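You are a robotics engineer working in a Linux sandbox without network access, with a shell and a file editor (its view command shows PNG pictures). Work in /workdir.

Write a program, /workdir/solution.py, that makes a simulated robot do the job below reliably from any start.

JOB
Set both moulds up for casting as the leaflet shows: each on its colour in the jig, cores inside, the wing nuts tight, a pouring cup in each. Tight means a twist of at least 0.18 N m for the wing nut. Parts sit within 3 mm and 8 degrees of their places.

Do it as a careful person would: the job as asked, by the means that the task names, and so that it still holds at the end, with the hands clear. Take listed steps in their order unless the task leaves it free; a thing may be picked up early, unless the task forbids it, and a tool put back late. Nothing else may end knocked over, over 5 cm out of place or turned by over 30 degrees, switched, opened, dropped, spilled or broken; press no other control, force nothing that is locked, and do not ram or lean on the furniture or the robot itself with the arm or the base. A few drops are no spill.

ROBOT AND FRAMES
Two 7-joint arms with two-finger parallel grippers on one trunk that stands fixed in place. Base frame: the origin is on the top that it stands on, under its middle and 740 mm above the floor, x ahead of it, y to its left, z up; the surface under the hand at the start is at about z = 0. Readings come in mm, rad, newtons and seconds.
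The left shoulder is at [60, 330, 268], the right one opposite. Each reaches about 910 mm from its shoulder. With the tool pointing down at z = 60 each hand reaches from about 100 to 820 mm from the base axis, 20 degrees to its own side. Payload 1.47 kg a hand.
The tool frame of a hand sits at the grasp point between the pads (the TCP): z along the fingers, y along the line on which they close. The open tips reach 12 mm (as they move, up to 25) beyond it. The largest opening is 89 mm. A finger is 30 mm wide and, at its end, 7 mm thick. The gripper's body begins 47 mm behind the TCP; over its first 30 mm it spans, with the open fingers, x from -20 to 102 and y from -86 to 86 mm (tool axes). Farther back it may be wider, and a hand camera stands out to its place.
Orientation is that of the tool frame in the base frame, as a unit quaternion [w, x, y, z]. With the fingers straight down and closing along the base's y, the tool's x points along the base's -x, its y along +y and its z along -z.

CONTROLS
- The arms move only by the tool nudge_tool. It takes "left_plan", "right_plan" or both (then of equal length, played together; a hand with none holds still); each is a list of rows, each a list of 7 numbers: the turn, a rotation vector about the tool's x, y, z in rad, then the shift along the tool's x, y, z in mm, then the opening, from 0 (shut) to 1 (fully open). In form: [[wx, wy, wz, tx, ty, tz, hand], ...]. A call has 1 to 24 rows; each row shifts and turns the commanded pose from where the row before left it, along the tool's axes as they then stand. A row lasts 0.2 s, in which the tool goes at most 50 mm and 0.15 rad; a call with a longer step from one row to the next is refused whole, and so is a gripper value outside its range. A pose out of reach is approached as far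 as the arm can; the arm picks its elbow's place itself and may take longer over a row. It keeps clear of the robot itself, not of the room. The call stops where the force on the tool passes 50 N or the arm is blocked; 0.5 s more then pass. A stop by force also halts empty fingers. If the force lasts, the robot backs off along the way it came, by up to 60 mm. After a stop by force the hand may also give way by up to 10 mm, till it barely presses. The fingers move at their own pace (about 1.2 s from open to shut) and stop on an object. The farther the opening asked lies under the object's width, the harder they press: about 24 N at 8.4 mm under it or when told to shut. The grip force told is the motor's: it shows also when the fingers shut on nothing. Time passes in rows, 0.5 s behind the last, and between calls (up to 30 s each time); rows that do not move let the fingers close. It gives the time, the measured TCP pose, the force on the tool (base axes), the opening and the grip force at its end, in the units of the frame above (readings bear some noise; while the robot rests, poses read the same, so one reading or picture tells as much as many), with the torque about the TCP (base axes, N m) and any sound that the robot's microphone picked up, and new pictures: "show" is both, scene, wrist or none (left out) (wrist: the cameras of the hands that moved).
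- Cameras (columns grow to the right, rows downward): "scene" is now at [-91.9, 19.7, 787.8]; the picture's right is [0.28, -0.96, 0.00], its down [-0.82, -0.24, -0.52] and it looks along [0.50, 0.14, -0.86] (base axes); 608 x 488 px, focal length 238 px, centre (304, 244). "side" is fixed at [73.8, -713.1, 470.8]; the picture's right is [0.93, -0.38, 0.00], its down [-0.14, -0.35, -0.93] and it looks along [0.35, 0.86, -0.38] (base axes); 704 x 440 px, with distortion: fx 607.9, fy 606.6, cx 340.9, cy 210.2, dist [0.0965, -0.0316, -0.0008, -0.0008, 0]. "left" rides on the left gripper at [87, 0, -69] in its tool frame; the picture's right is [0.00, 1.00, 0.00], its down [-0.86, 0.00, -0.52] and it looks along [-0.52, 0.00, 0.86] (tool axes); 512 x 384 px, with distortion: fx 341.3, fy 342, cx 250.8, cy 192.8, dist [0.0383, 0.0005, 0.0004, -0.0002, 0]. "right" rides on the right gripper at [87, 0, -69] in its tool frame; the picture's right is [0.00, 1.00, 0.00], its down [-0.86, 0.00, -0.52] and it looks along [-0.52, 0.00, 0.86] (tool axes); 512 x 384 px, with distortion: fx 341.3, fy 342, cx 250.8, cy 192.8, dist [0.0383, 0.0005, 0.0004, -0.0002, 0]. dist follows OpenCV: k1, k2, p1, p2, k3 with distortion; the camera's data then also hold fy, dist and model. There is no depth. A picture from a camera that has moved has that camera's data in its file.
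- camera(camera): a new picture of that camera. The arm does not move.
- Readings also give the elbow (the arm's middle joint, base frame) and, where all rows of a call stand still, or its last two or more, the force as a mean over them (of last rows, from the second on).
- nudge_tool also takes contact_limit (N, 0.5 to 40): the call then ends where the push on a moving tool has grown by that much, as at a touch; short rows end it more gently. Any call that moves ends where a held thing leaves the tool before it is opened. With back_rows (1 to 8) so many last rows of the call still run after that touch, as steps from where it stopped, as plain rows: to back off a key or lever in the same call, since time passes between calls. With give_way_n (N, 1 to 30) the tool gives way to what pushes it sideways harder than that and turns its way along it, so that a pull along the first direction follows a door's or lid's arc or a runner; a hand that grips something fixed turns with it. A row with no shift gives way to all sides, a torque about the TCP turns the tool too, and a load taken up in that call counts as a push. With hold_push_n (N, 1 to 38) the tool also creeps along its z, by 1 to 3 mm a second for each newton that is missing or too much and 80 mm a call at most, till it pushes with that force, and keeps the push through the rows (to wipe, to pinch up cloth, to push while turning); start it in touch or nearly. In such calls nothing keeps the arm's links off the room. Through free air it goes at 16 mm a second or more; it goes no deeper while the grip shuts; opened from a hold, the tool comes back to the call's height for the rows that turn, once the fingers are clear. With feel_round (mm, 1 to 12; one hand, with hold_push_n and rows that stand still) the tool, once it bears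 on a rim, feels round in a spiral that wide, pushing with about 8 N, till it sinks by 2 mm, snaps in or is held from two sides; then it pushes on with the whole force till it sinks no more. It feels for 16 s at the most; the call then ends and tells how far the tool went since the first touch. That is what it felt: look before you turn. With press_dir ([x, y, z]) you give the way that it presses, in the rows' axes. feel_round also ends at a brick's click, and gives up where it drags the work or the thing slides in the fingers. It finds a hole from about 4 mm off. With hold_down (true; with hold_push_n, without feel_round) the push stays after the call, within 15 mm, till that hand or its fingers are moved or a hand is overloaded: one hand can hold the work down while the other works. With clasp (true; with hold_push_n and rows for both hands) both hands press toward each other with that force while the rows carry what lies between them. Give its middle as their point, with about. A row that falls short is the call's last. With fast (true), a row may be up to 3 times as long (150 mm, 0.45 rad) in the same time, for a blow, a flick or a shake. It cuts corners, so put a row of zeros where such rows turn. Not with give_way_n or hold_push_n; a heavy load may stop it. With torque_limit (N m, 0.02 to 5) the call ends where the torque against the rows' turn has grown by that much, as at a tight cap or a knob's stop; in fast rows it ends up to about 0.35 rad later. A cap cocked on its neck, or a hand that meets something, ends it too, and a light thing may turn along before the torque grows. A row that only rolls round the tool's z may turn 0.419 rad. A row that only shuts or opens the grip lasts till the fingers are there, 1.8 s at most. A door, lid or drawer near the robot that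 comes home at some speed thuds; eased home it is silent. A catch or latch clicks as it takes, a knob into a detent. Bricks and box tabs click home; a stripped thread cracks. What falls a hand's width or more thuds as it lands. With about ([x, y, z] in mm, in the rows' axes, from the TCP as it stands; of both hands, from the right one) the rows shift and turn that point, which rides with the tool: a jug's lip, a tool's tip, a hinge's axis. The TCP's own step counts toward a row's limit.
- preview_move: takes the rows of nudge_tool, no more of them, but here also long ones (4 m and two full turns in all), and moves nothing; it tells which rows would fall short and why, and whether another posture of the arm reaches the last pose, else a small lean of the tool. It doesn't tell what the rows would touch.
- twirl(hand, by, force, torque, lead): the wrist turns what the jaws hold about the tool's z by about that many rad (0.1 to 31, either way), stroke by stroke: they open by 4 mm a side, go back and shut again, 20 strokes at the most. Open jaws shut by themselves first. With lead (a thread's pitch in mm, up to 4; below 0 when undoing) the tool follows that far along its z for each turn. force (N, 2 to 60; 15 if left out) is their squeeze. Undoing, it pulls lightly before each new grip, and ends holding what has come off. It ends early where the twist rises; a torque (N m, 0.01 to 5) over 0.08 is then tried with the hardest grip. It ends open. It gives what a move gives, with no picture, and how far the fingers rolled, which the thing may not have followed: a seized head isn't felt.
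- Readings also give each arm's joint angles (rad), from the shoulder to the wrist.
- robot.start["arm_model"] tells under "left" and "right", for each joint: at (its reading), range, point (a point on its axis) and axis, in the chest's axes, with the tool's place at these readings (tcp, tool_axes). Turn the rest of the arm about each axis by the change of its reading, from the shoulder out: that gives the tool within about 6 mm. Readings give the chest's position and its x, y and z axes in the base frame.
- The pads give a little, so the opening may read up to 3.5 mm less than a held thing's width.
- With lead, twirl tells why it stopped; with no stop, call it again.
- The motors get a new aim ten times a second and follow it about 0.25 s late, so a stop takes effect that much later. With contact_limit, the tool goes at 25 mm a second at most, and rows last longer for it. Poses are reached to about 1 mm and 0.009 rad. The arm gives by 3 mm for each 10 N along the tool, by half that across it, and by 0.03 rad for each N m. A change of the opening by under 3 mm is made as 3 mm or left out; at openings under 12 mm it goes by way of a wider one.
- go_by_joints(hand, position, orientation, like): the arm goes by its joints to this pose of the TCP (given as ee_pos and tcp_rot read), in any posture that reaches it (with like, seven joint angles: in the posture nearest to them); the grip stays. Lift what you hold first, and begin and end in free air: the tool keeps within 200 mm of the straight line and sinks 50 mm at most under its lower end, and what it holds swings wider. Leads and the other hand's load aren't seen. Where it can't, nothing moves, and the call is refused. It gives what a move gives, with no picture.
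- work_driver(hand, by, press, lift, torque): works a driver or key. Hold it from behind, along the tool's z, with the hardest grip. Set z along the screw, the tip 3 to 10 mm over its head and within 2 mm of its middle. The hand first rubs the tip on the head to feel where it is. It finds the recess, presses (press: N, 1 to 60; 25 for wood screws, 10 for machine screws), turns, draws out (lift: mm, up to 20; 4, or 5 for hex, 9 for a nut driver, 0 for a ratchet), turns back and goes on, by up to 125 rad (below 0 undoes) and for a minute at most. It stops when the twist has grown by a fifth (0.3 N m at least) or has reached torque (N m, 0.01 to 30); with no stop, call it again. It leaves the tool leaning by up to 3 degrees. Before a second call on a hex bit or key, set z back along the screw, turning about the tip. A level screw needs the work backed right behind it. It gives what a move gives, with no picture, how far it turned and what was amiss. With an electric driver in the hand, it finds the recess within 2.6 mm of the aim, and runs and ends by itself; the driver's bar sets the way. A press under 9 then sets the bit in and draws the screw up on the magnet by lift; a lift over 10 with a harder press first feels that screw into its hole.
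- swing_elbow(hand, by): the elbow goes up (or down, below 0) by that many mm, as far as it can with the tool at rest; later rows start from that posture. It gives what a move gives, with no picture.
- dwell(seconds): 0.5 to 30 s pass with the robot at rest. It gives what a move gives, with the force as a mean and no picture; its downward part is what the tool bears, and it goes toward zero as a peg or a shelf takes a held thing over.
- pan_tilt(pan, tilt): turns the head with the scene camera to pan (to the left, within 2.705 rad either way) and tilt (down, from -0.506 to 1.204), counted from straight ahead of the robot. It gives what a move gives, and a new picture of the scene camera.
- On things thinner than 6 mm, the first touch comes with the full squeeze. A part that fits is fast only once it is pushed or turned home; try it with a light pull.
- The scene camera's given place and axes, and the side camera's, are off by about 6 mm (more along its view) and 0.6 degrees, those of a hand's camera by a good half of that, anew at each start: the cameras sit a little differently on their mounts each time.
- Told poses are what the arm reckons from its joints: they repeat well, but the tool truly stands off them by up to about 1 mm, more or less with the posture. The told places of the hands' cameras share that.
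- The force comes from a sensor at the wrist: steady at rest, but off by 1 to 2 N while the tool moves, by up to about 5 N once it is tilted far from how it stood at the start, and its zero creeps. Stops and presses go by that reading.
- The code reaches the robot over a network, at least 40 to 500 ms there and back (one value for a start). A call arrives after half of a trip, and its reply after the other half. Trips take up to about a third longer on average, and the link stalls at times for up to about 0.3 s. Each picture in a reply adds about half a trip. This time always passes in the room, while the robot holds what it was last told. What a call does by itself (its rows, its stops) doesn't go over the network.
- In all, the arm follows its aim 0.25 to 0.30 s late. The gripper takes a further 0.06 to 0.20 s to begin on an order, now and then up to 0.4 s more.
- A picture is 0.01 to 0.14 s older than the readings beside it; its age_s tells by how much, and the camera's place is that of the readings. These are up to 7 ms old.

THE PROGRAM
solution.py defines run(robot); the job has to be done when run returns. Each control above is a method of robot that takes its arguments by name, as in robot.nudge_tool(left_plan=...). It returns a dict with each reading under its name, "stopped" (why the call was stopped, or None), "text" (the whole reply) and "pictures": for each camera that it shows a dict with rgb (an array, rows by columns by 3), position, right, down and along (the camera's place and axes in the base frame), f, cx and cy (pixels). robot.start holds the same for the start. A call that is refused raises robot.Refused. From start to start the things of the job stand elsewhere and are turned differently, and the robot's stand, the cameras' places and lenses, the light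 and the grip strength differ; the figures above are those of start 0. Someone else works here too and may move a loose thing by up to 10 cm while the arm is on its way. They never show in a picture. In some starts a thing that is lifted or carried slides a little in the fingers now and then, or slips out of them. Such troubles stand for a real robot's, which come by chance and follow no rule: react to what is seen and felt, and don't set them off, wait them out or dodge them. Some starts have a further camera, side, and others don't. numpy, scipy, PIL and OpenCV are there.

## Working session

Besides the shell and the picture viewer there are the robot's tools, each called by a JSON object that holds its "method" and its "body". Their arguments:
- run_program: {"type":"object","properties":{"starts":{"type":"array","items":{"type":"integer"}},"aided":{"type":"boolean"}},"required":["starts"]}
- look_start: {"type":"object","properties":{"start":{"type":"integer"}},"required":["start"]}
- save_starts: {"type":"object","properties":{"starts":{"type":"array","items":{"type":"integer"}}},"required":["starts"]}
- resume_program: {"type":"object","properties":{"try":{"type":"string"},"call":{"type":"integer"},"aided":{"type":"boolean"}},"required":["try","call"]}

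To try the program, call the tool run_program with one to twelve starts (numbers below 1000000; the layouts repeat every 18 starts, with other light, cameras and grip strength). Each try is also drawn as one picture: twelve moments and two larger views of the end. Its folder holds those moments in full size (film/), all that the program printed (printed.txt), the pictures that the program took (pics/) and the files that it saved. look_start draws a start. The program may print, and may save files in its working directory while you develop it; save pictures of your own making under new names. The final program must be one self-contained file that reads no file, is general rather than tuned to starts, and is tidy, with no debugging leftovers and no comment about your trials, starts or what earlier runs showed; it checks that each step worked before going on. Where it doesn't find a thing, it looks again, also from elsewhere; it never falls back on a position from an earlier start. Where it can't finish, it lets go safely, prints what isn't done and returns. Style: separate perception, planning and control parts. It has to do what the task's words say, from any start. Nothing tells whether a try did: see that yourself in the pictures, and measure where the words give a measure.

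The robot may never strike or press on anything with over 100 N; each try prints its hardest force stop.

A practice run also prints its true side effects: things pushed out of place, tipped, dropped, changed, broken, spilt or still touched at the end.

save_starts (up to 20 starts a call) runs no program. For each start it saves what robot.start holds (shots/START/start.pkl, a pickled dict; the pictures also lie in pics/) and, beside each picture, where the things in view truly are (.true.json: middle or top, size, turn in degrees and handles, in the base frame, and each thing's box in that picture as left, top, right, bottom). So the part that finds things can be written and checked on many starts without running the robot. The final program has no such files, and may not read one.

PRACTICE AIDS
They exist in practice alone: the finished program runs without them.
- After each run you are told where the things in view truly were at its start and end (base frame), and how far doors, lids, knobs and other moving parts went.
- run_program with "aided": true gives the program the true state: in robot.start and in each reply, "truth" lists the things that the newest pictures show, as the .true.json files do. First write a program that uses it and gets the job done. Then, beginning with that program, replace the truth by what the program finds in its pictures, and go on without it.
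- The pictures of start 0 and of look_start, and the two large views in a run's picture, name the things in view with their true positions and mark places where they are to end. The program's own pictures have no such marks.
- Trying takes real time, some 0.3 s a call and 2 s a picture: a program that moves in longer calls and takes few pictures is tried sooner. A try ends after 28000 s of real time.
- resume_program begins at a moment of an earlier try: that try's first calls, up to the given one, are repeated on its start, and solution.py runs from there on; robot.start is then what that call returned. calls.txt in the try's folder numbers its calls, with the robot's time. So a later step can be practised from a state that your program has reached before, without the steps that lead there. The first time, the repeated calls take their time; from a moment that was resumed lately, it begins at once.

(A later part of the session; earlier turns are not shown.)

```bash
cd /workdir; cat src/38_bench* src/40_planning*
```

```text
def set_down(thing, supports):
    """A fitted part, levelled if it nearly is and put to rest on what bears it; the eye judges both poorly."""
    up = thing.pose[2, :3]
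    rest_ups = [(rest @ spin)[2, :3] for rest in thing.shape.rests for spin in thing.shape.spins]
    nearest = max(rest_ups, key=lambda other: other @ up)
    if nearest @ up > np.cos(5 * DEG):
        thing = thing.moved(shift(*thing.centre) @ turn(*thing.pose[:3, :3] @ np.cross(nearest, up))
                            @ shift(*-thing.centre))
    for _ in range(3):
        thing = thing.moved(shift(z=-min(support.distance(thing.skin).min() for support in supports)))
    return thing


def level_spin(thing):
    """The same round part with its frame spun so that its y is level."""
    up = thing.pose[2, :3]
    if not thing.shape.is_round or abs(up[2]) > 0.99:
        return thing
    return replace(thing, pose=thing.pose @ turn(z=np.arctan2(up[1], up[0])))


def flipped(thing):
    middle = thing.shape.centre
    return replace(thing, pose=thing.pose @ shift(*middle) @ turn(y=np.pi) @ shift(*-middle))


class Bench:
    """What is known of the work place. Placed parts are kept in the jig's frame, all else in the base frame.
    The anchor is where the jig stood at first, as the working arm has it."""

    def __init__(self, anchor, bases):
        self.anchor, self.jig_drift = anchor, frame()
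        self.furniture = [Thing(ROBOT_FOOT, shift(*base)) for base in (*bases, (0, 0))]
        self.loose, self.placed, self.ruled_out = [], [], []
        self.assembly = JIG

    @property
    def jig_pose(self):
        return self.anchor @ self.jig_drift

    @property
    def board(self):
        return Thing(BOARD, self.anchor)

    @property
    def set_up(self):
        return [Thing(JIG, self.jig_pose), *(thing.moved(self.jig_pose) for thing in self.placed)]

    @property
    def supports(self):
        return [Thing(TABLE, self.anchor), self.board, *self.set_up]

    def obstacles(self, but=None):
        return [*self.supports, *self.furniture, *(thing for thing in self.loose if thing is not but)]

    def blockers(self, but=None):
        return [*self.set_up, *self.furniture, *(thing for thing in self.loose if thing is not but)]

    def record(self, placed):
        self.placed = placed
        self.assembly = merged([Thing(JIG), *placed])

    def of_kind(self, part):
        return [thing for thing in self.loose if thing.shape is part]

    def unplaced(self, part):
        return STOCK[part] - [thing.shape for thing in self.placed].count(part)

    def forget(self, thing):
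        self.loose = [other for other in self.loose if other is not thing]

    def search(self, views, parts):
        """Takes in what one camera's views show of these kinds of part, as far as the stock allows."""
        def within(spot):
            return self.board.distance(np.array([[*spot[:2], BOARD_THICKNESS / 2]]))[0] < 170

        def is_new(thing):
            return not any(old.shape is thing.shape and overlap(old, thing) for old in self.ruled_out)

        others = [thing for thing in self.loose if thing.shape not in parts]
        known = [*self.set_up, *self.furniture, *others]
        found = find_parts(views, parts, known, self.board, self.supports, within)
        found = distinct([*(thing for thing in self.loose if thing.shape in parts), *filter(is_new, found)])
        for part in parts:
            best = [thing for thing in found if thing.shape is part][:self.unplaced(part)]
            others += [level_spin(set_down(thing, self.supports)) for thing in best]
        self.loose = others

    def confirm(self, views, thing):
        """Fits a loose part anew in close views. None, and it is ruled out, if it isn't there."""
        blockers = self.blockers(but=thing)
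        guesses = [thing, slide(views[-1], thing, 5 * views[-1].scale(thing.centre), blockers)]
        if thing.shape.colour == "brass":
            guesses += [flipped(guess) for guess in guesses]
        fits = [fit_loose(views, guess, blockers, (5, 3, 2, 1.5)) for guess in guesses]
        best = level_spin(set_down(max(fits, key=lambda fit: fit.score), self.supports))
        best = refine(views, best, (1, 1, 0.05, 1e-3, 1e-3, 0.05), blockers, reaches=(2, 1.5))
        self.forget(thing)
        LOG('  confirm', thing.shape.name, best.centre, 'moved', best.centre - thing.centre, 'lean', round(lean_of(best.pose) / DEG), 'ratio', round(judge(views[-1:], best, blockers)[1], 2), 'col', round(colour_share(views[-1:], best, blockers), 2), [round(f.score) for f in fits])
        if not is_there(views[-1], best, blockers):
            self.ruled_out.append(thing)
            return None
        self.loose.append(best)
        return best

    def sight_jig(self, view, blockers, search=False):
        """Takes the jig's pose from a view, and with it the arm's error in this posture.
        Tells whether the view shows the jig; with search, it may have been moved far."""
        jig = Thing(self.assembly, self.jig_pose)
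        if search:
            guesses = [slide(view, replace(jig, pose=jig.pose @ turn(z=yaw * DEG)), SEARCH_BORDER)
                       for yaw in range(-60, 61, 3)]
            jig = refine([view], max(guesses, key=lambda guess: guess.score), (5, 5, 0.1, 1e-4, 1e-4, 0.05))
        jig = refine([view], jig, (0.7, 0.7, 0.4, 1e-4, 1e-4, 0.005), blockers, reaches=(4, 3, 2, 1.5))
        support = judge([view], jig, blockers)[1]
        LOG('  jig', (inverse(self.anchor) @ jig.pose)[:3, 3], round(support, 2))
        if support > 0.4:
            self.jig_drift = inverse(self.anchor) @ jig.pose
        return support > 0.4

    def seated(self, view, part, pose):
        """The part, in the jig's frame, if the view shows it within 2 mm and 4 degrees of this pose there."""
        expected = Thing(part, self.jig_pose @ pose)
        others = [thing for thing in self.set_up if norm(thing.centre - expected.centre) > 4]
        seen = refine([view], expected, (1, 1, 0.7, 0.02, 0.02, 0.05), others)
        error = inverse(expected.pose) @ seen.pose
        LOG('  seated', error[:3, 3], turn_of(error) / DEG, round(judge([view], seen, others)[1], 2), round(colour_share([view], seen, others), 2))
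        if is_there(view, seen, others) and norm(seen.centre - expected.centre) < 2 and lean_of(error) < 4 * DEG:
            return Thing(part, pose @ shift(*0.5 * error[:2, 3]))
        return None


def is_there(view, thing, blockers):
    least_support = 0.3 if thing.shape is NUT else 0.38
    return judge([view], thing, blockers)[1] > least_support and colour_share([view], thing, blockers) > 0.2


def fit_held(view, tool, held, gap):
    """Where a held part sits in the tool's frame. Between the pads it can only slide, and turn about y."""
    squash = np.diag([1, min(1, (gap + 0.15) / held.shape.grips[0].width) if held.shape.is_soft else 1, 1, 1])
    axes, thing = tool[:3, :3], held.moved(tool @ squash)
    sway = 0.004 if thing.shape.radius > 30 else 0.02
    kept = refine([view], thing, (1, 0.3, 0.4, sway, 0.03, sway), axes=axes, reaches=(4, 3, 2, 1.5))
    guesses = [thing.moved(tool @ shift(x, 0, z) @ turn(y=pitch * DEG) @ inverse(tool))
               for x in range(-9, 10, 3) for z in range(-3, 13, 3) for pitch in range(-18, 19, 6)]
    guesses = sorted(guesses, key=lambda guess: -Outline(view, guess).rough_score())[:5]
    slid = [refine([view], guess, (3, 0.3, 3, sway, 0.1, sway), axes=axes, reaches=(5, 3, 2, 1.5)) for guess in guesses]
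    best = max([replace(kept, score=1.15 * kept.score + 5), *slid], key=lambda fit: fit.score)
    fitted = replace(best, pose=inverse(tool) @ best.pose @ inverse(squash @ held.pose) @ held.pose)
    LOG('  held', fitted.pose[:3, 3] - held.pose[:3, 3], turn_of(fitted.pose @ inverse(held.pose)) / DEG, 'ratio', round(judge([view], best)[1], 2), round(kept.score), [round(f.score) for f in slid])
    return fitted

# ----------------------------------------------------------------------------
# Planning
# ----------------------------------------------------------------------------

@dataclass(frozen=True, eq=False)
class Seat:
    """Where a part goes, in the jig's frame. It is lowered to `drop` above there, or at most `play` short
    of that, and meets its guides `entry` before."""
    part: Part
    pose: np.ndarray
    entry: float
    play: float
    drop: float = 0.0

    @property
    def release(self):
        return raised(self.pose, self.drop)


def seats():
    """The seats in the order of the leaflet."""
    moulds = [(colour, side * MOULD_OFFSET) for colour, side in SIDE_OF.items()]
    parting = PATCH_THICKNESS + HALF_HEIGHT
    top = parting + HALF_HEIGHT
    bar_top = top + BAR_THICKNESS
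    return [
        *(Seat(LOWER[colour], shift(0, y, PATCH_THICKNESS), 4, 1.0) for colour, y in moulds),
        *(Seat(CORE[colour], shift(x, y, parting - CAVITY_DEPTH), CAVITY_DEPTH - 1, 2, 1)
          for colour, y in moulds for _, x in CAVITIES[colour]),
        *(Seat(UPPER[colour], shift(0, y, parting), 19 - CAVITY_DEPTH, 1.6) for colour, y in moulds),
        Seat(BAR, shift(z=top) @ turn(z=90 * DEG), STUD_HEIGHT - top, 2),
        *(Seat(NUT, shift(0, side * STUD_OFFSET, bar_top), 1, 1.5, STUD_HEIGHT - bar_top - 0.5) for side in (1, -1)),
        *(Seat(CUP, shift(0, y, bar_top - CUP_SINKS), CUP_SINKS, 2.5) for _, y in moulds),
    ]


def azimuth_of(base, pose):
    return np.arctan2(pose[1, 3] - base[1], pose[0, 3] - base[0])


def heading_of(base, tool):
    """The tool's turn about the vertical, from 0 to 2 pi. At both ends, where the wrist runs
    out of travel, its camera is on the side of the arm's base."""
    return (yaw_of(tool @ TOOL_DOWN) - azimuth_of(base, tool)) % (2 * np.pi)


def tool_pose(base, position, heading, pitch=0.0):
    """The tool pointing down at a heading; a positive pitch raises its camera's side."""
    yaw = heading + azimuth_of(base, frame(position))
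    return frame(position) @ turn(z=yaw) @ turn(y=pitch) @ TOOL_DOWN


def aimed_at(base, target, distance, heading, pitch=0.0):
    """The tool pose whose camera looks at a point from a distance."""
    return tool_pose(base, target, heading, pitch) @ CAMERA_MOUNT @ shift(z=-distance) @ inverse(CAMERA_MOUNT)


def subdivide(poses, step):
    """The poses after the first, with more put in between so that each is a row from the last."""
    dense = []
    for start, end in zip(poses, poses[1:]):
        distance, angle = apart(start, end)
        count = max(1, int(np.ceil(max(distance / step, angle / ROW_TURN))))
        dense += [blend(start, end, (index + 1) / count) for index in range(count)]
    return dense


def sweep(base, start, heading, goal):
    """Poses from start to goal that keep off the arm's base and turn within the wrist's travel."""
    ends = (start, goal)
    headings = (heading, heading_of(base, goal))
    leans = [turn(z=-yaw_of(pose @ TOOL_DOWN)) @ at(pose @ TOOL_DOWN, 0) for pose in ends]
    least_radius = min(250, *(flat_distance(pose[:3, 3], base) for pose in ends))
    count = 1 + int(max(apart(start, goal)[0] / 35, abs(headings[1] - headings[0]) / 0.25))
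    poses = []
    for share in np.linspace(0, 1, count + 1):
        position = start[:3, 3] + share * (goal[:3, 3] - start[:3, 3])
        position[:2] = base + (position[:2] - base) * max(1, least_radius / flat_distance(position, base))
        yaw = headings[0] + share * (headings[1] - headings[0]) + azimuth_of(base, frame(position))
        poses.append(frame(position) @ turn(z=yaw) @ blend(*leans, share) @ TOOL_DOWN)
    return poses



def hand_at(tool, gap, held=None):
    """The things that move with the tool."""
    return [Thing(finger_shape(round(gap)), tool), Thing(HAND_BODY, tool), *([held.moved(tool)] if held else [])]


def route(hand, goal, obstacles):
    """The way to above a tool pose: none if that is near, else up, and across as low as is safe."""
    distance, angle = apart(at(hand.aim, (*hand.aim[:2, 3], 0)), at(goal, (*goal[:2, 3], 0)))
    if distance < 6 and angle < 8 * DEG:
        return []
    across = sweep(hand.base, hand.aim, hand.heading(), goal)
    lowest = [min(thing.bounds[0][2] for thing in hand_at(pose, hand.gap, hand.held)) for pose in across]
    for floor in (62, 78, 94, 118, 170, 230, 290):
        poses = [raised(pose, max(0, floor - low)) for pose, low in zip(across, lowest)]
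        if all(clearance(hand_at(pose, hand.gap, hand.held), obstacles, 11) > 10 for pose in poses):
            break
    return subdivide([hand.aim, *poses], ROW_SHIFT)


@dataclass(frozen=True, eq=False)
class Grasp:
    """The tool's pose in a part's frame, with the width between the pads and how little it is liked."""
    tool: np.ndarray
    width: float
    pitch: float
    cost: float


@lru_cache(maxsize=None)
def grasps_of(part):
    """All sound grasps of a part, the best first: upright, central, and with much of a face under the pads."""
    grasps = []
    pitches = [sign * pitch * DEG for pitch in (0, 10, 20, 30, 40, 50, 60, 68, 75) for sign in (1, -1)][1:]
    for rank, grip in enumerate(part.grips):
        tip, middle = tip_depth(grip.width), grip.contacts.mean(axis=0)
        for pitch, across, depth in itertools.product(pitches, (0, 4, -4, 8, -8, 12, -12), np.arange(-4, 10, 1.5)):
            tool = shift(*middle) @ turn(y=pitch) @ TOOL_DOWN @ shift(across, 0, depth - tip)
            x, _, z = apply(inverse(tool), grip.contacts).T
            covered = (np.abs(x) < 14) & (z < tip - 0.5) & (np.abs(x) - 11 + z - tip < -1)
            height = 0.5 * covered.sum() / min(7, len(set(grip.contacts[:, 0])))
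            if height >= 4:
                cost = rank + abs(pitch) / (10 * DEG) + abs(across) / 8 + 0.45 * max(0, 9 - height)
                grasps.append(Grasp(turn(z=grip.yaw) @ tool, grip.width, pitch, cost))
    return sorted(grasps, key=lambda grasp: grasp.cost)


def awkwardness(hand, tool):
    """How far a tool pose is from what the arm likes; infinite where it is no use trying."""
    heading = abs(heading_of(hand.base, tool) - np.pi)
    radius = flat_distance(tool[:3, 3] - 250 * tool[:3, 2], hand.base)
    if abs(tool[2, 1]) > 0.3 or tool[2, 2] > -np.cos(60 * DEG) or heading > 145 * DEG or not 110 < radius < 740:
        return np.inf
    across = max(0, -hand.outward * tool[1, 3])
    return (0.5 * heading ** 2 / 2 + max(0, 220 - radius) / 50 + max(0, radius - 480) / 100 + across / 200
            + 10 * abs(tool[2, 1]) + 2 * (1 + tool[2, 2]) + 8 * max(0, tool[2, 2] + np.cos(45 * DEG)))


@dataclass(frozen=True, eq=False)
class Stance:
    """The hand at a part: its tool pose, how wide it may open there, and how little that is liked."""
    tool: np.ndarray
    opening: float
    cost: float


def best_stance(hand, tools, width, plays, obstacles, limit):
    """The best of some tool poses that leaves the hand room to come down and open, if it costs less than limit."""
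    best = None
    for cost, tool in sorted(tools, key=lambda entry: entry[0]):
        if cost >= limit:
            break
        if hand.reaches(tool, ask=False) is False or clearance(hand_at(tool, width), obstacles, 2) < 1.2:
            continue
        for rank, play in enumerate(plays):
            opening = min(width + 2 * play, FULL_GAP)
            room = min(clearance(hand_at(raised(tool, height), opening), obstacles, 5) for height in (0, 12, 35))
            total = cost + 0.4 * rank + 0.35 * (5 - room)
            if room > 1.5 and total < limit:
                best, limit = Stance(tool, opening, total), total
            if room > 4.5:
                break
    return best


@dataclass(frozen=True, eq=False)
class Transfer:
    """A way to take a part up and to put it down elsewhere: in a seat, or else on a free spot."""
    thing: Thing
    grasp: Grasp
    pick: Stance
    place: Stance
    cost: float
    seat: Seat = None


def plan_transfer(hand, thing, goals, obstacles, ask, suits=lambda grasp: True):
    """The best transfer of a part to one of the goals, (cost, pose) pairs, or None.
    With ask, the robot is asked whether the arm gets there."""
    part, best = thing.shape, None
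    for grasp in filter(suits, grasps_of(part)):
        limit = (best.cost if best else 40) - grasp.cost
        if limit <= 0:
            break
        picks = [thing.pose @ spin @ grasp.tool for spin in part.spins]
        picks = [(awkwardness(hand, tool) + 0.3 * hand.turn_to(tool), tool) for tool in picks]
        if min(cost for cost, _ in picks) > limit:
            continue
        places = [(cost + awkwardness(hand, pose @ grasp.tool), pose @ grasp.tool) for cost, pose in goals]
        least = min(cost for cost, _ in places)
        while True:
            pick = best_stance(hand, picks, grasp.width, (9, 6, 3.5), obstacles, limit - least)
            place = pick and best_stance(hand, places, grasp.width, (4.5, 3), obstacles, limit - pick.cost)
            if not (place and ask) or (hand.reaches(pick.tool) and hand.reaches(place.tool)):
                break
        if place:
            best = Transfer(thing, grasp, pick, place, grasp.cost + pick.cost + place.cost)
    return best


def plan_seating(bench, seat, hand, thing, ask):
    """A transfer straight to a seat. A nut has to be held by its hub, in line with the wrist."""
    def suits(grasp):
        return seat.part is not NUT or (grasp.pitch == 0 and grasp.width < 20 and abs(grasp.tool[0, 3]) < 1)

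    spins = [turn(z=yaw * DEG) for yaw in range(0, 360, 30)] if seat.part is NUT else seat.part.spins
    goals = [(0, bench.jig_pose @ seat.release @ spin) for spin in spins]
    transfer = plan_transfer(hand, thing, goals, bench.obstacles(but=thing), ask, suits)
    return transfer and replace(transfer, seat=seat)


def free_spots(bench, hand, thing, count=3):
    """Roomy spots on the board within easy reach, apart from each other and from where the part is."""
    grid = apply(bench.anchor, [(x, y, 4 - PLATE_THICKNESS) for x in range(-95, 150, 20) for y in range(-360, 361, 20)])
    room = np.min([other.distance(grid) for other in bench.blockers(but=thing)], axis=0) - thing.shape.radius
    stretch = np.abs(norm(grid[:, :2] - hand.base, axis=1) - 380)
    appeal = np.minimum(room, 70) - 0.15 * stretch - 0.05 * norm(grid - thing.centre, axis=1)
    appeal[(room < 10) | (norm(grid - thing.centre, axis=1) < 30)] = -np.inf
    spots = []
    while len(spots) < count and np.isfinite(appeal.max()):
        spots.append(grid[appeal.argmax()] - (0, 0, 4))
        appeal[norm(grid - spots[-1], axis=1) < 90] = -np.inf
    return spots


def plan_standing(bench, hand, thing, ask):
    """A transfer that stands a part on a free spot. One that lay may be left leaning, to fall onto its foot."""
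    part, lies = thing.shape, lean_of(thing.pose) > 30 * DEG
    leans = np.unique(np.linspace(0, part.safe_lean * lies, 3))
    axis = turn_of(part.rests[-1]) / max(norm(turn_of(part.rests[-1])), 1e-9)
    goals = [(0.5 * rank + lean / (12 * DEG), resting(part, turn(*lean * axis), yaw * DEG, spot).pose @ turn(z=spin))
             for rank, spot in enumerate(free_spots(bench, hand, thing))
             for lean in leans for yaw in range(0, 360, 30) for spin in (0, np.pi)]
    return plan_transfer(hand, thing, goals, bench.obstacles(but=thing), ask) if goals else None


def plan_laying(bench, hand, thing, ask):
    """A transfer that lays a part on a free spot with its top away from the arm, which is how it can be stood up."""
    part, goals = thing.shape, []
    for (rank, spot), rest in itertools.product(enumerate(free_spots(bench, hand, thing)), part.rests[1:2]):
        yaw = azimuth_of(hand.base, frame(spot)) - np.arctan2(rest[1, 2], rest[0, 2])
        goals += [(0.5 * rank, resting(part, rest, yaw, spot).pose @ turn(z=spin)) for spin in (0, np.pi)]
    return plan_transfer(hand, thing, goals, bench.obstacles(but=thing), ask) if goals else None


def holding_at(pose, held, like):
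    """The tool pose nearest to `like` that brings the held part to a pose, or to one that looks the same."""
    spin = yaw_of(inverse(pose) @ like @ held.pose)
    if not (held.shape.is_round or (held.shape is NUT and lean_of(pose) < DEG)):
        spin = np.pi * round(spin / np.pi)
    return pose @ turn(z=spin) @ inverse(held.pose)


def turned_about(pose, point, angle, rise=0.0):
    """A pose turned about the vertical through a point."""
    return shift(*point) @ shift(z=rise) @ turn(z=angle) @ shift(*-point) @ pose
```

```bash
cd /workdir; cat src/50_control* src/55_work* src/60_job*
```

```text
# ----------------------------------------------------------------------------
# Control
# ----------------------------------------------------------------------------

MAX_ROWS = 24
ROW_SHIFT, ROW_TURN = 40.0, 0.14


class Hand:
    """One arm with its gripper and camera. It keeps track of the commanded pose, its aim."""

    def __init__(self, robot, side):
        self.robot, self.side, self.camera = robot, side, Camera()
        self.outward = 1 if side == "left" else -1
        self.base = np.array(robot.start["arm_model"][side]["point"][0][:2])
        self.reading_offset, self.verdicts = np.zeros(3), {}
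        self.held = self.anchor = None
        self.read(robot.start)
        self.aim, self.opening = self.pose, self.gap

    def read(self, reply):
        w, x, y, z = reply[self.side + "_tcp_rot"]
        position = reply[self.side + "_ee_pos"] + self.reading_offset
        self.pose = frame(position, Rotation.from_quat([x, y, z, w]).as_matrix())
        self.gap = reply[self.side + "_finger_gap"]
        self.force = np.array(reply[self.side + "_ft_force"])
        self.torque = np.array(reply[self.side + "_wrist_torque"])
        self.joints = np.array(reply[self.side + "_joint angles"])
        self.stopped = reply["stopped"]
        return reply

    def rows(self, poses):
        steps = [inverse(start) @ end for start, end in zip([self.aim, *poses], poses)]
        opening = float(np.clip(self.opening / FULL_GAP, 0, 1))
        return [[*map(float, turn_of(step)), *map(float, step[:3, 3]), opening] for step in steps]

    def send(self, poses, **options):
        reply = self.read(self.robot.nudge_tool(**{self.side + "_plan": self.rows(poses)}, **options))
        distance, angle = apart(poses[-1], self.pose)
        self.arrived = not self.stopped and distance < 5 and angle < 3 * DEG
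        self.aim = poses[-1] if self.arrived else self.pose
        return reply

    def follow(self, poses, **options):
        """Goes through poses that are a row apart; tells whether it got to the last one."""
        for first in range(0, len(poses), MAX_ROWS):
            self.send(poses[first:first + MAX_ROWS], **options)
            if not self.arrived:
                return False
        return True

    def move(self, goal, step=ROW_SHIFT, **options):
        return self.follow(subdivide([self.aim, goal], step), **options)

    def settle(self, **options):
        """Lets the arm come to rest, and corrects the notion of its aim by where it stands."""
        reply = self.send([self.aim], **options)
        self.aim = blend(self.aim, self.pose, 0.5)
        return reply

    def look(self):
        view = View(self.settle(show="wrist")["pictures"][self.side], self.camera, self.gap)
        offset = 0.7 * (view.tool[:3, 3] - self.pose[:3, 3])
        self.reading_offset = self.reading_offset + offset
        self.pose, self.aim = shift(*offset) @ self.pose, shift(*offset) @ self.aim
        return view

    def set_gap(self, gap):
        self.opening = gap
        self.send([self.aim])

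    def press(self, poses=None, **options):
        """Pushes down through the poses, or on the spot. The push leaves the true aim lower than the tool."""
        self.send(poses or [self.aim] * 2, press_dir=list(map(float, -self.aim[2, :3])), **options)
        self.aim = self.pose

    def has_lost_hold(self):
        return self.gap < self.held_gap - 3

    @staticmethod
    def key_of(tool):
        return (*(tool[:3, 3] / 30).round(), *(tool[:3, [0, 2]].ravel() * 7).round())

    def rule_out(self, tool):
        self.verdicts[self.key_of(tool)] = False

    def reaches(self, tool, ask=True):
        """Whether the arm gets to a pose from above. Without ask, None if that hasn't been asked yet."""
        key = self.key_of(tool)
        if ask and key not in self.verdicts:
            poses = [*sweep(self.base, self.aim, self.heading(), raised(tool, 80)), tool]
            chosen = np.unique(np.linspace(0, len(poses) - 2, MAX_ROWS - 1).round().astype(int))
            rows = self.rows([*(poses[index] for index in chosen), tool])
            reply = self.robot.preview_move(**{self.side + "_plan": rows})
            self.verdicts[key] = "fall short" not in reply["text"]
            if not self.verdicts[key]: LOG('  no reach', self.side, tool[:3, 3], round(heading_of(self.base, tool) / DEG), tool[:3, 2], len(rows), reply['text'].split('(', 1)[-1][:60])
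        return self.verdicts.get(key)

    def turn_to(self, tool):
        return apart(self.aim, tool)[1]

    def heading(self):
        """The tool's turn about the vertical, as joint 7 has it; see heading_of."""
        seen = heading_of(self.base, self.aim)
        by_joint = np.pi + self.outward * self.joints[6]
        return seen + 2 * np.pi * round((by_joint - seen) / (2 * np.pi))

    def go_upright(self, goal):
        """Goes to a pose in free air by the joints, ending with the elbow straight up."""
        azimuth = azimuth_of(self.base, goal)
        like = [-self.outward * azimuth, -0.5, 0, 2.3, 0, 1.2, self.outward * (heading_of(self.base, goal) - np.pi)]
        x, y, z, w = map(float, Rotation.from_matrix(goal[:3, :3]).as_quat())
        try:
            self.read(self.robot.go_by_joints(hand=self.side, orientation=[w, x, y, z], like=list(map(float, like)),
                                              position=list(map(float, goal[:3, 3] - self.reading_offset))))
        except self.robot.Refused:
            return False
        arrived = apart(goal, self.pose)[0] < 5
        self.aim = goal if arrived else self.pose
        return arrived



class Setback(Exception):
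    """A step went wrong in a way that another attempt may mend."""


CALIBRATION_VIEWS = (  # x and y in the jig, distance, and heading and pitch in degrees
    (0, 0, 290, 180, 25), (20, 0, 120, 180, 0), (10, 0, 120, 130, 0), (10, 20, 120, 85, 0),
    (0, 0, 130, 180, 25), (10, 0, 120, 230, 0), (10, -20, 120, 275, 0))
SURVEY_SPOTS = ((130, 100), (130, 270), (130, 440), (-85, 440), (-85, 270), (-85, 100))
PARK_HEIGHT = 340.0
STROKE_HEADING = 270 * DEG
NUT_GRIP_HEIGHT = 3.0
NUT_CLEAR_GAP = 47.0
TIGHT = 0.28  # N m, with a margin over what the job asks


class Worker:
    """The skills of the two hands. One works at a time, while the other waits at its side."""

    def __init__(self, robot):
        self.robot = robot
        self.hands = [Hand(robot, side) for side in ("left", "right")]
        self.hand = self.bench = self.transfer = None
        self.last_seen = {}

    # Getting about

    def park(self, hand):
        side = hand.outward * self.bench.anchor[1, 3] if self.bench else 0
        goal = tool_pose(hand.base, (300, hand.outward * max(420, side + 400), PARK_HEIGHT), np.pi)
        hand.move(raised(hand.aim, np.clip(180 - hand.aim[2, 3], 0, None)))
        near = hand.aim[:2, 3] - hand.base
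        near = hand.base + near * np.clip(norm(near), 250, 480) / norm(near)
        hand.move(at(hand.aim, (*near, PARK_HEIGHT)))
        if not hand.go_upright(goal):
            hand.follow(route(hand, goal, []))

    def use(self, hand):
        if self.hand not in (None, hand):
            self.park(self.hand)
        self.hand = hand
        if hand.anchor is not None:
            self.bench.anchor = hand.anchor

    def go(self, goal, gently=False):
        """Takes the working hand to a pose; tells whether it got there. Gently, it stops at a touch on the way down."""
        hand = self.hand
        poses = route(hand, goal, self.bench.obstacles())
        if gently:
            arrived = hand.follow(poses) and hand.move(goal, 8, contact_limit=8)
        else:
            arrived = hand.follow(poses + subdivide([[hand.aim, *poses][-1], goal], ROW_SHIFT))
        if not arrived: LOG('  go fell short', hand.side, goal[:3, 3], hand.pose[:3, 3], hand.stopped, hand.joints)
        self.check_hold()
        return arrived

    def descend(self, goal, step, limit):
        """Lowers the tool in short rows till it meets something; tells how far above the goal it stands."""
        self.hand.move(goal, step, contact_limit=limit)
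        self.check_hold()
        return self.hand.pose[2, 3] - goal[2, 3]

    def check_hold(self):
        hand = self.hand
        if hand.held and hand.has_lost_hold():
            part, hand.held = hand.held.shape, None
            self.last_seen[part], self.bench.ruled_out = hand.pose[:3, 3], []
            raise Setback(f"the {part.name} slipped out of the fingers")

    # Looking

    def look_at(self, target, distance, heading=np.pi, pitch=None):
        hand = self.hand
        if pitch is None:
            pitch = np.interp(flat_distance(target, hand.base), (150, 400), (0, 28)) * DEG
        self.go(aimed_at(hand.base, target, distance, heading, pitch))
        return hand.look()

    def survey(self, distance=340, heading=np.pi):
        """Views of the working hand's half of the bench."""
        spots = [(x, self.hand.outward * y, -PLATE_THICKNESS) for x, y in SURVEY_SPOTS]
        return [self.look_at(spot, distance, heading) for spot in apply(self.bench.anchor, spots)]

    def get_ready(self):
        """Finds the jig, calibrates both hand cameras on it and takes stock of the parts."""
        jig = find_jig(View(self.robot.start["pictures"]["scene"], Camera()))
        self.bench = bench = Bench(jig.pose, [hand.base for hand in self.hands])
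        for hand in self.hands:
            self.park(hand)
        surveys = {}
        for hand in self.hands:
            self.use(hand)
            hand.set_gap(FULL_GAP)
            views = [self.look_at(apply(jig.pose, (x, y, 0)), distance, heading * DEG, pitch * DEG)
                     for x, y, distance, heading, pitch in CALIBRATION_VIEWS]
            jig, miss = calibrate(views, slide(views[0], jig, 40))
            LOG('calibrated', hand.side, jig.pose[:3, 3], hand.camera.mount_error[:3, 3], round(miss, 2))
            bench.anchor = hand.anchor = jig.pose
            surveys[hand] = views[:1] + self.survey()
            hand.camera.grey = board_grey(surveys[hand], jig)
        views = [view for views in surveys.values() for view in views]
        bench.furniture += [find_leaflet(views, jig), *find_cloth(views)]
        for hand, views in surveys.items():
            bench.anchor = hand.anchor
            bench.search(views, list(STOCK))
        LOG('stock', [(t.shape.name[:9], *t.centre.round().astype(int).tolist(), round(t.score)) for t in bench.loose])

    def find(self, part):
        """Looks for a part that has gone astray round where it was, and for a missing one all over the bench."""
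        bench = self.bench
        if part in self.last_seen:
            spot, views, count = np.r_[self.last_seen.pop(part)[:2], BOARD_THICKNESS], [], len(bench.of_kind(part))
            self.hand.set_gap(FULL_GAP)
            for heading, distance in ((180, 260), (130, 200), (230, 200)):
                views.append(self.look_at(spot, distance, heading * DEG))
                if len(views) > 1 and len(bench.of_kind(part)) == count:
                    bench.search(views, [part])
        for (heading, distance), hand in itertools.product(((180, 300), (140, 240), (220, 240)), self.hands):
            if not bench.of_kind(part):
                self.use(hand)
                hand.set_gap(FULL_GAP)
                bench.search(self.survey(distance, heading * DEG), [part])
        if not bench.of_kind(part):
            bench.ruled_out = []
            raise Setback(f"no {part.name} is to be seen")

    def sight_jig(self, view, blockers):
        """Takes the jig's pose from a view or, if it isn't where it was, from farther off."""
        if not self.bench.sight_jig(view, blockers):
            for heading in (180, 140, 220):
                view = self.look_at(self.bench.jig_pose[:3, 3] + (60, 0, 0), 300, heading * DEG)
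                if self.bench.sight_jig(view, [], search=True):
                    break
            raise Setback("the jig wasn't where it had been")

    def sight_held(self):
        """Looks how the held part sits between the fingers; gives the view."""
        hand = self.hand
        view = hand.look()
        self.check_hold()
        hand.held = fit_held(view, hand.pose, hand.held, hand.gap)
        return view

    def inspect(self, part, pose):
        """Looks from above the place whether a part sits at a pose in the jig, and records it if so."""
        hand, bench = self.hand, self.bench
        hand.move(raised(hand.aim, 25))
        hand.set_gap(FULL_GAP)
        view, expected = hand.look(), Thing(part, bench.jig_pose @ pose)
        bench.sight_jig(view, [expected])
        placed = bench.seated(view, part, pose)
        if not placed:
            self.last_seen[part], bench.ruled_out = expected.centre, []
            raise Setback(f"the {part.name} doesn't sit in its place")
        bench.record(bench.placed + [placed])

    # Taking and putting

    def choose(self, thing, planners):
        """Takes on the hand that suits the first of the planners that has a way; gives that planner and its plan."""
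        for planner in planners:
            drafts = [(draft.cost + (hand is not self.hand), hand) for hand in self.hands
                      for draft in [planner(hand, thing, False)] if draft]
            for _, hand in sorted(drafts, key=lambda entry: entry[0]):
                self.use(hand)
                transfer = planner(hand, thing, True)
                if transfer:
                    return planner, transfer
        raise Setback(f"neither hand has a way to take the {thing.shape.name}")

    def close_in(self, planner, transfer):
        """Comes down to just above a part, looking and planning anew on the way; gives the last plan."""
        hand, thing, views = self.hand, transfer.thing, []
        for _ in range(6):
            hand.set_gap(transfer.pick.opening)
            tips = hand_at(transfer.pick.tool, hand.opening)[0].bounds[0][2]
            if not self.go(raised(transfer.pick.tool, thing.bounds[1][2] - tips + (10 if views else 55))):
                hand.rule_out(transfer.pick.tool)
                raise Setback(f"the {hand.side} hand didn't get to the {thing.shape.name}")
            views.append(hand.look())
            seen = self.bench.confirm(views, thing)
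            if not seen:
                self.last_seen[thing.shape] = thing.centre
                raise Setback(f"the {thing.shape.name} isn't where it was")
            thing, before, transfer = seen, transfer, planner(hand, seen, True)
            if not transfer:
                raise Setback(f"the {thing.shape.name} has to be taken in another way")
            distance, angle = apart(before.pick.tool, transfer.pick.tool)
            if distance > 10 or angle > 20 * DEG:
                views = []
            elif len(views) > 1:
                return transfer
        raise Setback(f"the views of the {thing.shape.name} don't agree")

    def pick(self, transfer):
        hand, thing = self.hand, transfer.thing
        LOG('  pick', hand.side, transfer.pick.tool[:3, 3], 'pitch', round(transfer.grasp.pitch / DEG), 'w', transfer.grasp.width, 'open', transfer.pick.opening, transfer.place.opening, 'head', round(heading_of(hand.base, transfer.pick.tool) / DEG), round(heading_of(hand.base, transfer.place.tool) / DEG), 'cost', round(transfer.grasp.cost, 1), round(transfer.pick.cost, 1), round(transfer.place.cost, 1))
        hand.set_gap(transfer.pick.opening)
        hand.move(raised(transfer.pick.tool, hand.aim[2, 3] - transfer.pick.tool[2, 3] - 3))
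        if self.descend(transfer.pick.tool, 3, 6) > 3:
            raise Setback(f"the fingers met something on the way to the {thing.shape.name}")
        hand.set_gap(0)
        LOG('  gripped', hand.gap, 'err', (inverse(transfer.pick.tool) @ hand.pose)[:3, 3], hand.force)
        if not -4.5 < hand.gap - transfer.grasp.width < 1.5:
            self.let_go(transfer.pick.opening)
            raise Setback(f"the fingers missed the {thing.shape.name}")
        self.bench.forget(thing)
        self.transfer = transfer
        hand.held, hand.held_gap = squared(thing.moved(inverse(hand.pose))), hand.gap
        hand.move(raised(hand.aim, 15), 5)
        self.check_hold()

    def let_go(self, opening):
        hand = self.hand
        hand.held = None
        hand.set_gap(opening)
        hand.move(raised(hand.aim, 20), 5)

    def put_down(self, stance):
        """Puts the held part down where it is with the hand in this stance."""
        hand, bench = self.hand, self.bench
        goal = stance.tool @ inverse(self.transfer.grasp.tool)
        self.go(raised(stance.tool, 20), gently=True)
        self.sight_held()
        tool = holding_at(goal, hand.held, stance.tool)
        if clearance(hand_at(tool, stance.opening), bench.obstacles(), 1) < 0.3:
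            tool = stance.tool
        hand.move(raised(tool, 10))
        self.descend(raised(tool, -10), 1, 4)
        thing = hand.held.moved(hand.pose)
        LOG('  put down', thing.centre, round(lean_of(thing.pose) / DEG), bool(hand.stopped))
        self.let_go(stance.opening)
        if lean_of(thing.pose) < thing.shape.safe_lean + 10 * DEG:
            thing = replace(thing, pose=frame(thing.pose[:3, 3]) @ turn(z=yaw_of(thing.pose)))
        bench.loose.append(level_spin(set_down(thing, bench.supports)))

    def recover(self):
        """Frees the hand after a setback: what it still holds goes back to where it came from."""
        hand = self.hand
        try:
            hand.move(raised(hand.aim, 30), 10)
            self.check_hold()
            if hand.held:
                self.put_down(self.transfer.pick)
        except Setback as setback:
            print(f"Setback: {setback}.")

    def line_up(self, seat, tool):
        """Hovers over a seat and gives the tool pose, near this one, that brings the held part into it."""
        hand, bench = self.hand, self.bench
        for _ in range(3):
            arrived = self.go(raised(tool, seat.entry + 7), gently=True)
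            view = self.sight_held()
            self.sight_jig(view, [hand.held.moved(hand.pose)])
            before, tool = tool, holding_at(bench.jig_pose @ seat.release, hand.held, tool)
            if clearance(hand_at(tool, hand.gap), bench.obstacles(), 1) < -0.5:
                raise Setback(f"the {seat.part.name} has slid too far between the fingers")
            distance, angle = apart(before, tool)
            if arrived and distance < 4 and angle < 5 * DEG:
                return tool
        hand.rule_out(tool)
        raise Setback(f"the {hand.side} hand didn't get to the jig")

    def insert(self, seat, tool):
        """Lowers the held part into its seat; where it keeps catching, feels round for the way in."""
        hand = self.hand
        for attempt in range(5):
            tool = self.line_up(seat, tool)
            hand.move(raised(tool, seat.entry + 2), 3)
            hand.settle()
            height = self.descend(raised(tool, -2), 1, 9) - 2
            LOG('  insert off', hand.pose[:2, 3] - tool[:2, 3], 'height', round(height, 2), hand.force, bool(hand.stopped))
            if height > seat.play and attempt > 1:
                hand.press(hold_push_n=10, feel_round=3)
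                height = hand.pose[2, 3] - tool[2, 3]
                LOG('  felt', hand.pose[:3, 3] - tool[:3, 3], hand.force, hand.stopped)
            if height < seat.play:
                return
        raise Setback(f"the {seat.part.name} doesn't go into its place")

    # The wing nuts

    def start_nut(self, seat, tool):
        """Sets the held nut on its stud and turns it half a turn, till a light pull doesn't take it off."""
        hand = self.hand
        tool = turned_about(tool, apply(tool, hand.held.centre), STROKE_HEADING - heading_of(hand.base, tool))
        for _ in range(3):
            self.insert(seat, tool)
            start, axis = hand.aim, apply(hand.aim, hand.held.centre)
            stroke = [turned_about(start, axis, -angle) for angle in np.linspace(0, np.pi, MAX_ROWS + 1)[1:]]
            hand.press(stroke, hold_push_n=5, torque_limit=0.15)
            LOG('  started', hand.pose[2, 3] - start[2, 3], hand.force, hand.torque[2], hand.stopped)
            if hand.stopped:
                hand.move(raised(start, 1))
            elif not hand.move(raised(hand.aim, 4), 0.5, contact_limit=4):
                self.check_hold()
                return
        raise Setback("the wing nut doesn't catch its thread")

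    def run_nut_down(self, seat):
        """Turns the started nut in half turns, which suit its wings, till it is tight; gives its pose in the jig."""
        hand, bench = self.hand, self.bench
        nut, hand.held = hand.held.moved(hand.pose).pose, None
        bottom = apply(bench.jig_pose, seat.pose[:3, 3])
        yaw, height = yaw_of(hand.pose @ TOOL_DOWN), seat.drop - THREAD_LEAD / 2
        yaw += (yaw_of(nut) - yaw + np.pi / 2) % np.pi - np.pi / 2

        def tool(angle, height):
            grip = max(height, 0) + NUT_GRIP_HEIGHT + tip_depth(hand.held_gap)
            return shift(*bottom) @ shift(z=grip) @ turn(z=yaw + angle) @ TOOL_DOWN

        while height > -2.5 * THREAD_LEAD:
            hand.set_gap(NUT_CLEAR_GAP)
            hand.move(tool(0, height))
            hand.settle()
            hand.follow([tool(angle, height) for angle in np.linspace(0, np.pi, 9)[1:]])
            hand.set_gap(0)
            if abs(hand.gap - hand.held_gap) > 2.5:
                break
            shares = np.linspace(0, 1, 9 if height > 2.5 else MAX_ROWS + 1)[1:]
            height -= THREAD_LEAD / 2
            hand.follow([tool(np.pi * (1 - share), height + (1 - share) * THREAD_LEAD / 2) for share in shares],
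                        torque_limit=0.12)
            LOG('   stroke', round(height, 2), hand.pose[:3, 3] - tool(0, height)[:3, 3], hand.force, hand.torque[2], hand.gap, bool(hand.stopped))
            if hand.stopped and self.tighten(bottom):
                if height > 1.5:
                    break
                pose = inverse(bench.jig_pose) @ hand.pose @ TOOL_DOWN
                self.let_go(NUT_CLEAR_GAP)
                return seat.pose @ turn(z=yaw_of(pose))
            yaw = yaw_of(hand.aim @ TOOL_DOWN)
        self.let_go(NUT_CLEAR_GAP)
        self.last_seen[NUT] = bottom
        raise Setback("the wing nut doesn't run down its stud")

    def tighten(self, axis):
        """Turns on in small steps while the twist keeps up; tells whether it has become tight."""
        hand = self.hand
        for step in range(16):
            hand.follow([turned_about(hand.aim, axis, -3.5 * DEG)] * 3)
            LOG('    twist', hand.torque[2], hand.gap, round(hand.heading() / DEG))
            if hand.torque[2] > TIGHT or (step > 3 and hand.torque[2] < 0.06):
                break
        return hand.torque[2] > TIGHT


def squared(held):
    """A part in the tool's frame as the closing pads leave it: midway between them, and square to them."""
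    pose = held.pose
    sides = [pose[:3, :3] @ turn(z=grip.yaw)[:3, 1] for grip in held.shape.grips]
    side = max(sides, key=lambda axis: abs(axis[1]))
    if held.shape.is_round:
        side = np.cross(np.cross(pose[:3, 2], (0, 1, 0)), pose[:3, 2])
    twist = turn(*np.cross(side * np.sign(side[1]), (0, 1, 0)))
    centre = held.centre
    return held.moved(shift(centre[0], 0, centre[2]) @ twist @ shift(*-centre))


# ----------------------------------------------------------------------------
# The job
# ----------------------------------------------------------------------------

ATTEMPTS = 10


def advance(worker, seat):
    """Brings a part into its seat or, where it lies badly for that, to a spot from which it is easier to take."""
    bench = worker.bench
    worker.find(seat.part)
    thing = min(bench.of_kind(seat.part), key=lambda thing: norm(thing.centre - apply(bench.jig_pose, seat.pose[:3, 3])))
    planners = [partial(plan_seating, bench, seat), partial(plan_standing, bench), partial(plan_laying, bench)]
    transfer = worker.close_in(*worker.choose(thing, planners))
    worker.pick(transfer)
    if not transfer.seat:
        worker.put_down(transfer.place)
    elif seat.part is NUT:
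        worker.start_nut(seat, transfer.place.tool)
        worker.inspect(NUT, worker.run_nut_down(seat))
    else:
        worker.insert(seat, transfer.place.tool)
        worker.let_go(transfer.place.opening)
        worker.inspect(seat.part, seat.pose)


def run(robot):
    worker, plan = Worker(robot), seats()
    worker.get_ready()
    bench, tried = worker.bench, [0] * len(plan)
    while len(bench.placed) < len(plan) and tried[len(bench.placed)] < ATTEMPTS:
        CHECKPOINT('SEAT ' + plan[len(bench.placed)].part.name)
        tried[len(bench.placed)] += 1
        try:
            advance(worker, plan[len(bench.placed)])
        except Setback as setback:
            LOG('SETBACK', setback)
            print(f"Setback: {setback}.")
            worker.recover()
    CHECKPOINT('end')
    worker.park(worker.hand)
    for seat in plan[len(bench.placed):]:
        print(f"Not done: the {seat.part.name} isn't in its place.")
```

```bash
cd /workdir; ls dev; cat dev/log.py; cat replay.py; cat mont.py; cat lib.py
```

```text
base0.py
close.py
grip.py
log.py
nut1.py
nut2.py
survey0.py
vis0.py


def LOG(*words):
    with open('log.txt', 'a') as file, np.printoptions(precision=2, suppress=True, linewidth=200):
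        print(*words, file=file)

_read = Hand.read
def _keep(self, reply):
    self.last = reply
    return _read(self, reply)
Hand.read = _keep

import pickle, atexit
LOOKS = []
_look = Hand.look
def _saved_look(self):
    view = _look(self)
    w = WORKER[0]
    pack = lambda t: (getattr(t.shape, 'name', 'leaflet' if t.shape is LEAFLET else None), t.pose)
    LOOKS.append(1)
    pickle.dump(dict(pic=self.last['pictures'][self.side], side=self.side, mount=self.camera.mount_error, grey=self.camera.grey, gap=self.gap, pose=self.pose,
                     held=self.held and pack(self.held), jig=w.bench.jig_pose, loose=[pack(t) for t in w.bench.loose], placed=[pack(t) for t in w.bench.placed],
                     furniture=[pack(t) for t in w.bench.furniture], truth=self.last.get('truth')), open(f'look{len(LOOKS):03d}.pkl', 'wb'))
    if self.camera.grey is not None: LOG(f'  look{len(LOOKS):03d}')
    return view
Hand.look = _saved_look
WORKER = []
_init = Worker.__init__
def _winit(self, robot):
    WORKER.append(self); _init(self, robot)
Worker.__init__ = _winit

class Counted:
    def __init__(self, robot): self._robot, self.n = robot, 0
    def __getattr__(self, name):
        attr = getattr(self._robot, name)
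        if name in ('start', 'Refused'): return attr
        def call(**args):
            self.n += 1
            return attr(**args)
        return call

PARTS = {p.name: p for p in STOCK}
PARTS.update(leaflet=LEAFLET, foot=ROBOT_FOOT)
def _pack(t):
    name = next((k for k, v in PARTS.items() if v is t.shape), None)
    return t and (name or t.shape.corners, t.pose, t.score)
def _unpack(p):
    return p and Thing(PARTS[p[0]] if isinstance(p[0], str) else Shape([Solid(p[0], 20)]), p[1], p[2])
def CHECKPOINT(tag):
    w = WORKER[0]; b = w.bench
    hands = [{k: v for k, v in vars(h).items() if k not in ('robot', 'held', 'last', 'camera', 'taken')} | dict(held=h.held and _pack(h.held), cam=vars(h.camera)) for h in w.hands]
    pickle.dump(dict(n=w.robot.n, looks=len(LOOKS), hands=hands, hand=w.hands.index(w.hand), anchor=b.anchor, drift=b.jig_drift, **{k: [_pack(t) for t in getattr(b, k)] for k in ('loose', 'placed', 'furniture')}), open(f'state{w.robot.n}.pkl', 'wb'))
    LOG(f'@{w.robot.n} t={w.hand.last["time"]:.0f}', tag)

RESUME = None
def _winit(self, robot):
    WORKER.append(self)
    if RESUME:
        robot.start.setdefault('arm_model', {s: {'point': [(60, y, 0)]} for s, y in (('left', 330), ('right', -330))})
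    _init(self, Counted(robot))
Worker.__init__ = _winit
_ready = Worker.get_ready
def _get_ready(self):
    if not RESUME: return _ready(self)
    s = pickle.load(open(RESUME, 'rb'))
    self.robot.n = s['n']; LOOKS.extend([1] * s['looks'])
    for h, d in zip(self.hands, s['hands']):
        vars(h.camera).update(d.pop('cam')); vars(h).update(d); h.anchor = d.get('anchor', d.get('jig_pose')); h.held = _unpack(h.held)
    self.hand = self.hands[s['hand']]
    self.bench = b = Bench(s.get('anchor', s.get('jig')), [h.base for h in self.hands]); b.jig_drift = s.get('drift', frame())
    b.loose, b.furniture = ([_unpack(p) for p in s[k]] for k in ('loose', 'furniture'))
    b.record([_unpack(p) for p in s['placed']])
Worker.get_ready = _get_ready
from lib import *
import lib,pickle,glob
from mont import mont
S.LOG=lambda *a:print(*a)
PARTS={p.name:p for p in STOCK}; PARTS['leaflet']=LEAFLET
def look(run,n):
    d=pickle.load(open(glob.glob(f'runs/{run}*/look{n:03d}.pkl')[0],'rb'))
    c=Camera(); c.mount_error=d['mount']; c.grey=d['grey']; v=View(d['pic'],c,d['gap'])
    un=lambda t:Thing(PARTS[t[0]],t[1])
    b=Bench(d['jig'],[(60,330),(60,-330)]); b.loose=[un(t) for t in d['loose']]; b.furniture+=[un(t) for t in d['furniture'] if t[0]]
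    if d['placed']: b.record([un(t) for t in d['placed']])
    return v,b,d['held'] and un(d['held']),d
def draw(v,things,blockers=(),scale=2,box=None):
    im=cv2.resize(v.rgb[...,::-1].copy(),None,fx=scale,fy=scale,interpolation=cv2.INTER_CUBIC)
    for th,col in zip(things,[(0,0,255),(0,255,255),(255,255,0),(255,0,255)]*5):
        for p in Outline(v,th,[b for b in blockers if b is not th]).pixels: cv2.circle(im,tuple(((p+0.5)*scale-0.5).round().astype(int)),1 if scale>2 else 0,col,-1)
    if box: im=im[box[1]*scale:box[3]*scale,box[0]*scale:box[2]*scale]
    return im
def fit_dims(build,params,sets,reaches=(4,3,2,1.5),pose_slack=(3,3,3,.002,.002,.05),show=None):
    """sets: list of (views,pose,blockers). Gauss-Newton on signed distances to the rebuilt outline."""
    from scipy.spatial import cKDTree
    names=list(params); x=np.r_[[params[k] for k in names],np.zeros(6*len(sets))].astype(float); x0=x.copy(); n=len(names)
    slack=np.r_[np.full(n,3.),np.tile(pose_slack,len(sets))]
    def outs(x,shape):
        return [Outline(v,Thing(shape,pose@shift(*x[n+6*i:n+6*i+3])@turn(*x[n+6*i+3:n+6*i+6])),bl) for i,(vs,pose,bl) in enumerate(sets) for v in vs]
    for reach in reaches:
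        shape=build(**dict(zip(names,x[:n]))); base=outs(x,shape); seen=[o.nearby_edges(reach) for o in base]
        miss=np.concatenate([((f-o.pixels)*o.normals).sum(1) for o,(f,w) in zip(base,seen)]); w=np.concatenate([w for f,w in seen])
        J=[]
        for k in range(len(x)):
            e=0.05 if slack[k]>0.5 else 0.0005; y=x.copy(); y[k]+=e
            col=[]
            for o,p in zip(base,outs(y,build(**dict(zip(names,y[:n]))) if k<n else shape)):
                dd,idx=cKDTree(np.c_[p.pixels,3*p.doubled/p.lengths[:,None]]).query(np.c_[o.pixels,3*o.doubled/o.lengths[:,None]])
                c=((p.pixels[idx]-o.pixels)*o.normals).sum(1); col.append(np.where(abs(c)<0.4,c,0)/e)
            J.append(np.concatenate(col))
        J=np.array(J).T; step=np.zeros(len(x)); K=np.diag(1/slack**2)
        for sp in reach*np.array([1,.5,.3,.25]):
            t=w/(1+((miss-J@step)/sp)**2)/0.4**2; H=J.T@(J*t[:,None])+K
            step=np.linalg.solve(H,J.T@(t*miss)-K@(x-x0))
        x+=step
    sd=np.sqrt(np.diag(np.linalg.inv(H)))
    print({k:f'{x[i]:.2f}±{sd[i]:.2f}' for i,k in enumerate(names)},'res',np.round(np.sqrt((t*(miss-J@step)**2).sum()/t.sum()),2))
    print('  poses',[(pose@shift(*x[n+6*i:n+6*i+3]))[:3,3].round(2).tolist() for i,(vs,pose,bl) in enumerate(sets)][:6])
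    shape=build(**dict(zip(names,x[:n])))
    return [Thing(shape,pose@shift(*x[n+6*i:n+6*i+3])@turn(*x[n+6*i+3:n+6*i+6])) for i,(vs,pose,bl) in enumerate(sets)]
import sys,cv2,pickle,numpy as np
def load(f):
    if f.endswith('.pkl'): return pickle.load(open(f,'rb'))['pic']['rgb'][:,:,::-1]
    return cv2.imread(f)
def mont(files,out,cols=3,scale=1,rot=False,crop=None,label=True):
    cols=min(cols,len(files))
    ims=[]
    for f in files:
        im=load(f) if isinstance(f,str) else f
        if crop: im=im[crop[1]:crop[3],crop[0]:crop[2]]
        if rot: im=im[::-1,::-1]
        im=cv2.resize(np.ascontiguousarray(im),None,fx=scale,fy=scale,interpolation=cv2.INTER_CUBIC)
        if label and isinstance(f,str): cv2.putText(im,f.split('/')[-1],(4,14),0,0.45,(0,255,255),1)
        ims.append(im)
    H=max(i.shape[0] for i in ims);W=max(i.shape[1] for i in ims)
    ims=[cv2.copyMakeBorder(i,0,H-i.shape[0],0,W-i.shape[1],0) for i in ims]
    while len(ims)%cols: ims.append(ims[0]*0)
    cv2.imwrite(out,np.vstack([np.hstack(ims[i:i+cols]) for i in range(0,len(ims),cols)]))
import glob,os
def source(pat='[0-9]*'):
    return ''.join(open(f).read() for f in sorted(glob.glob(f'/workdir/src/{pat}.py')))
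open('/workdir/_all.py','w').write(source())
from _all import *
import _all as S
np.set_printoptions(precision=2,suppress=True,linewidth=160)
```

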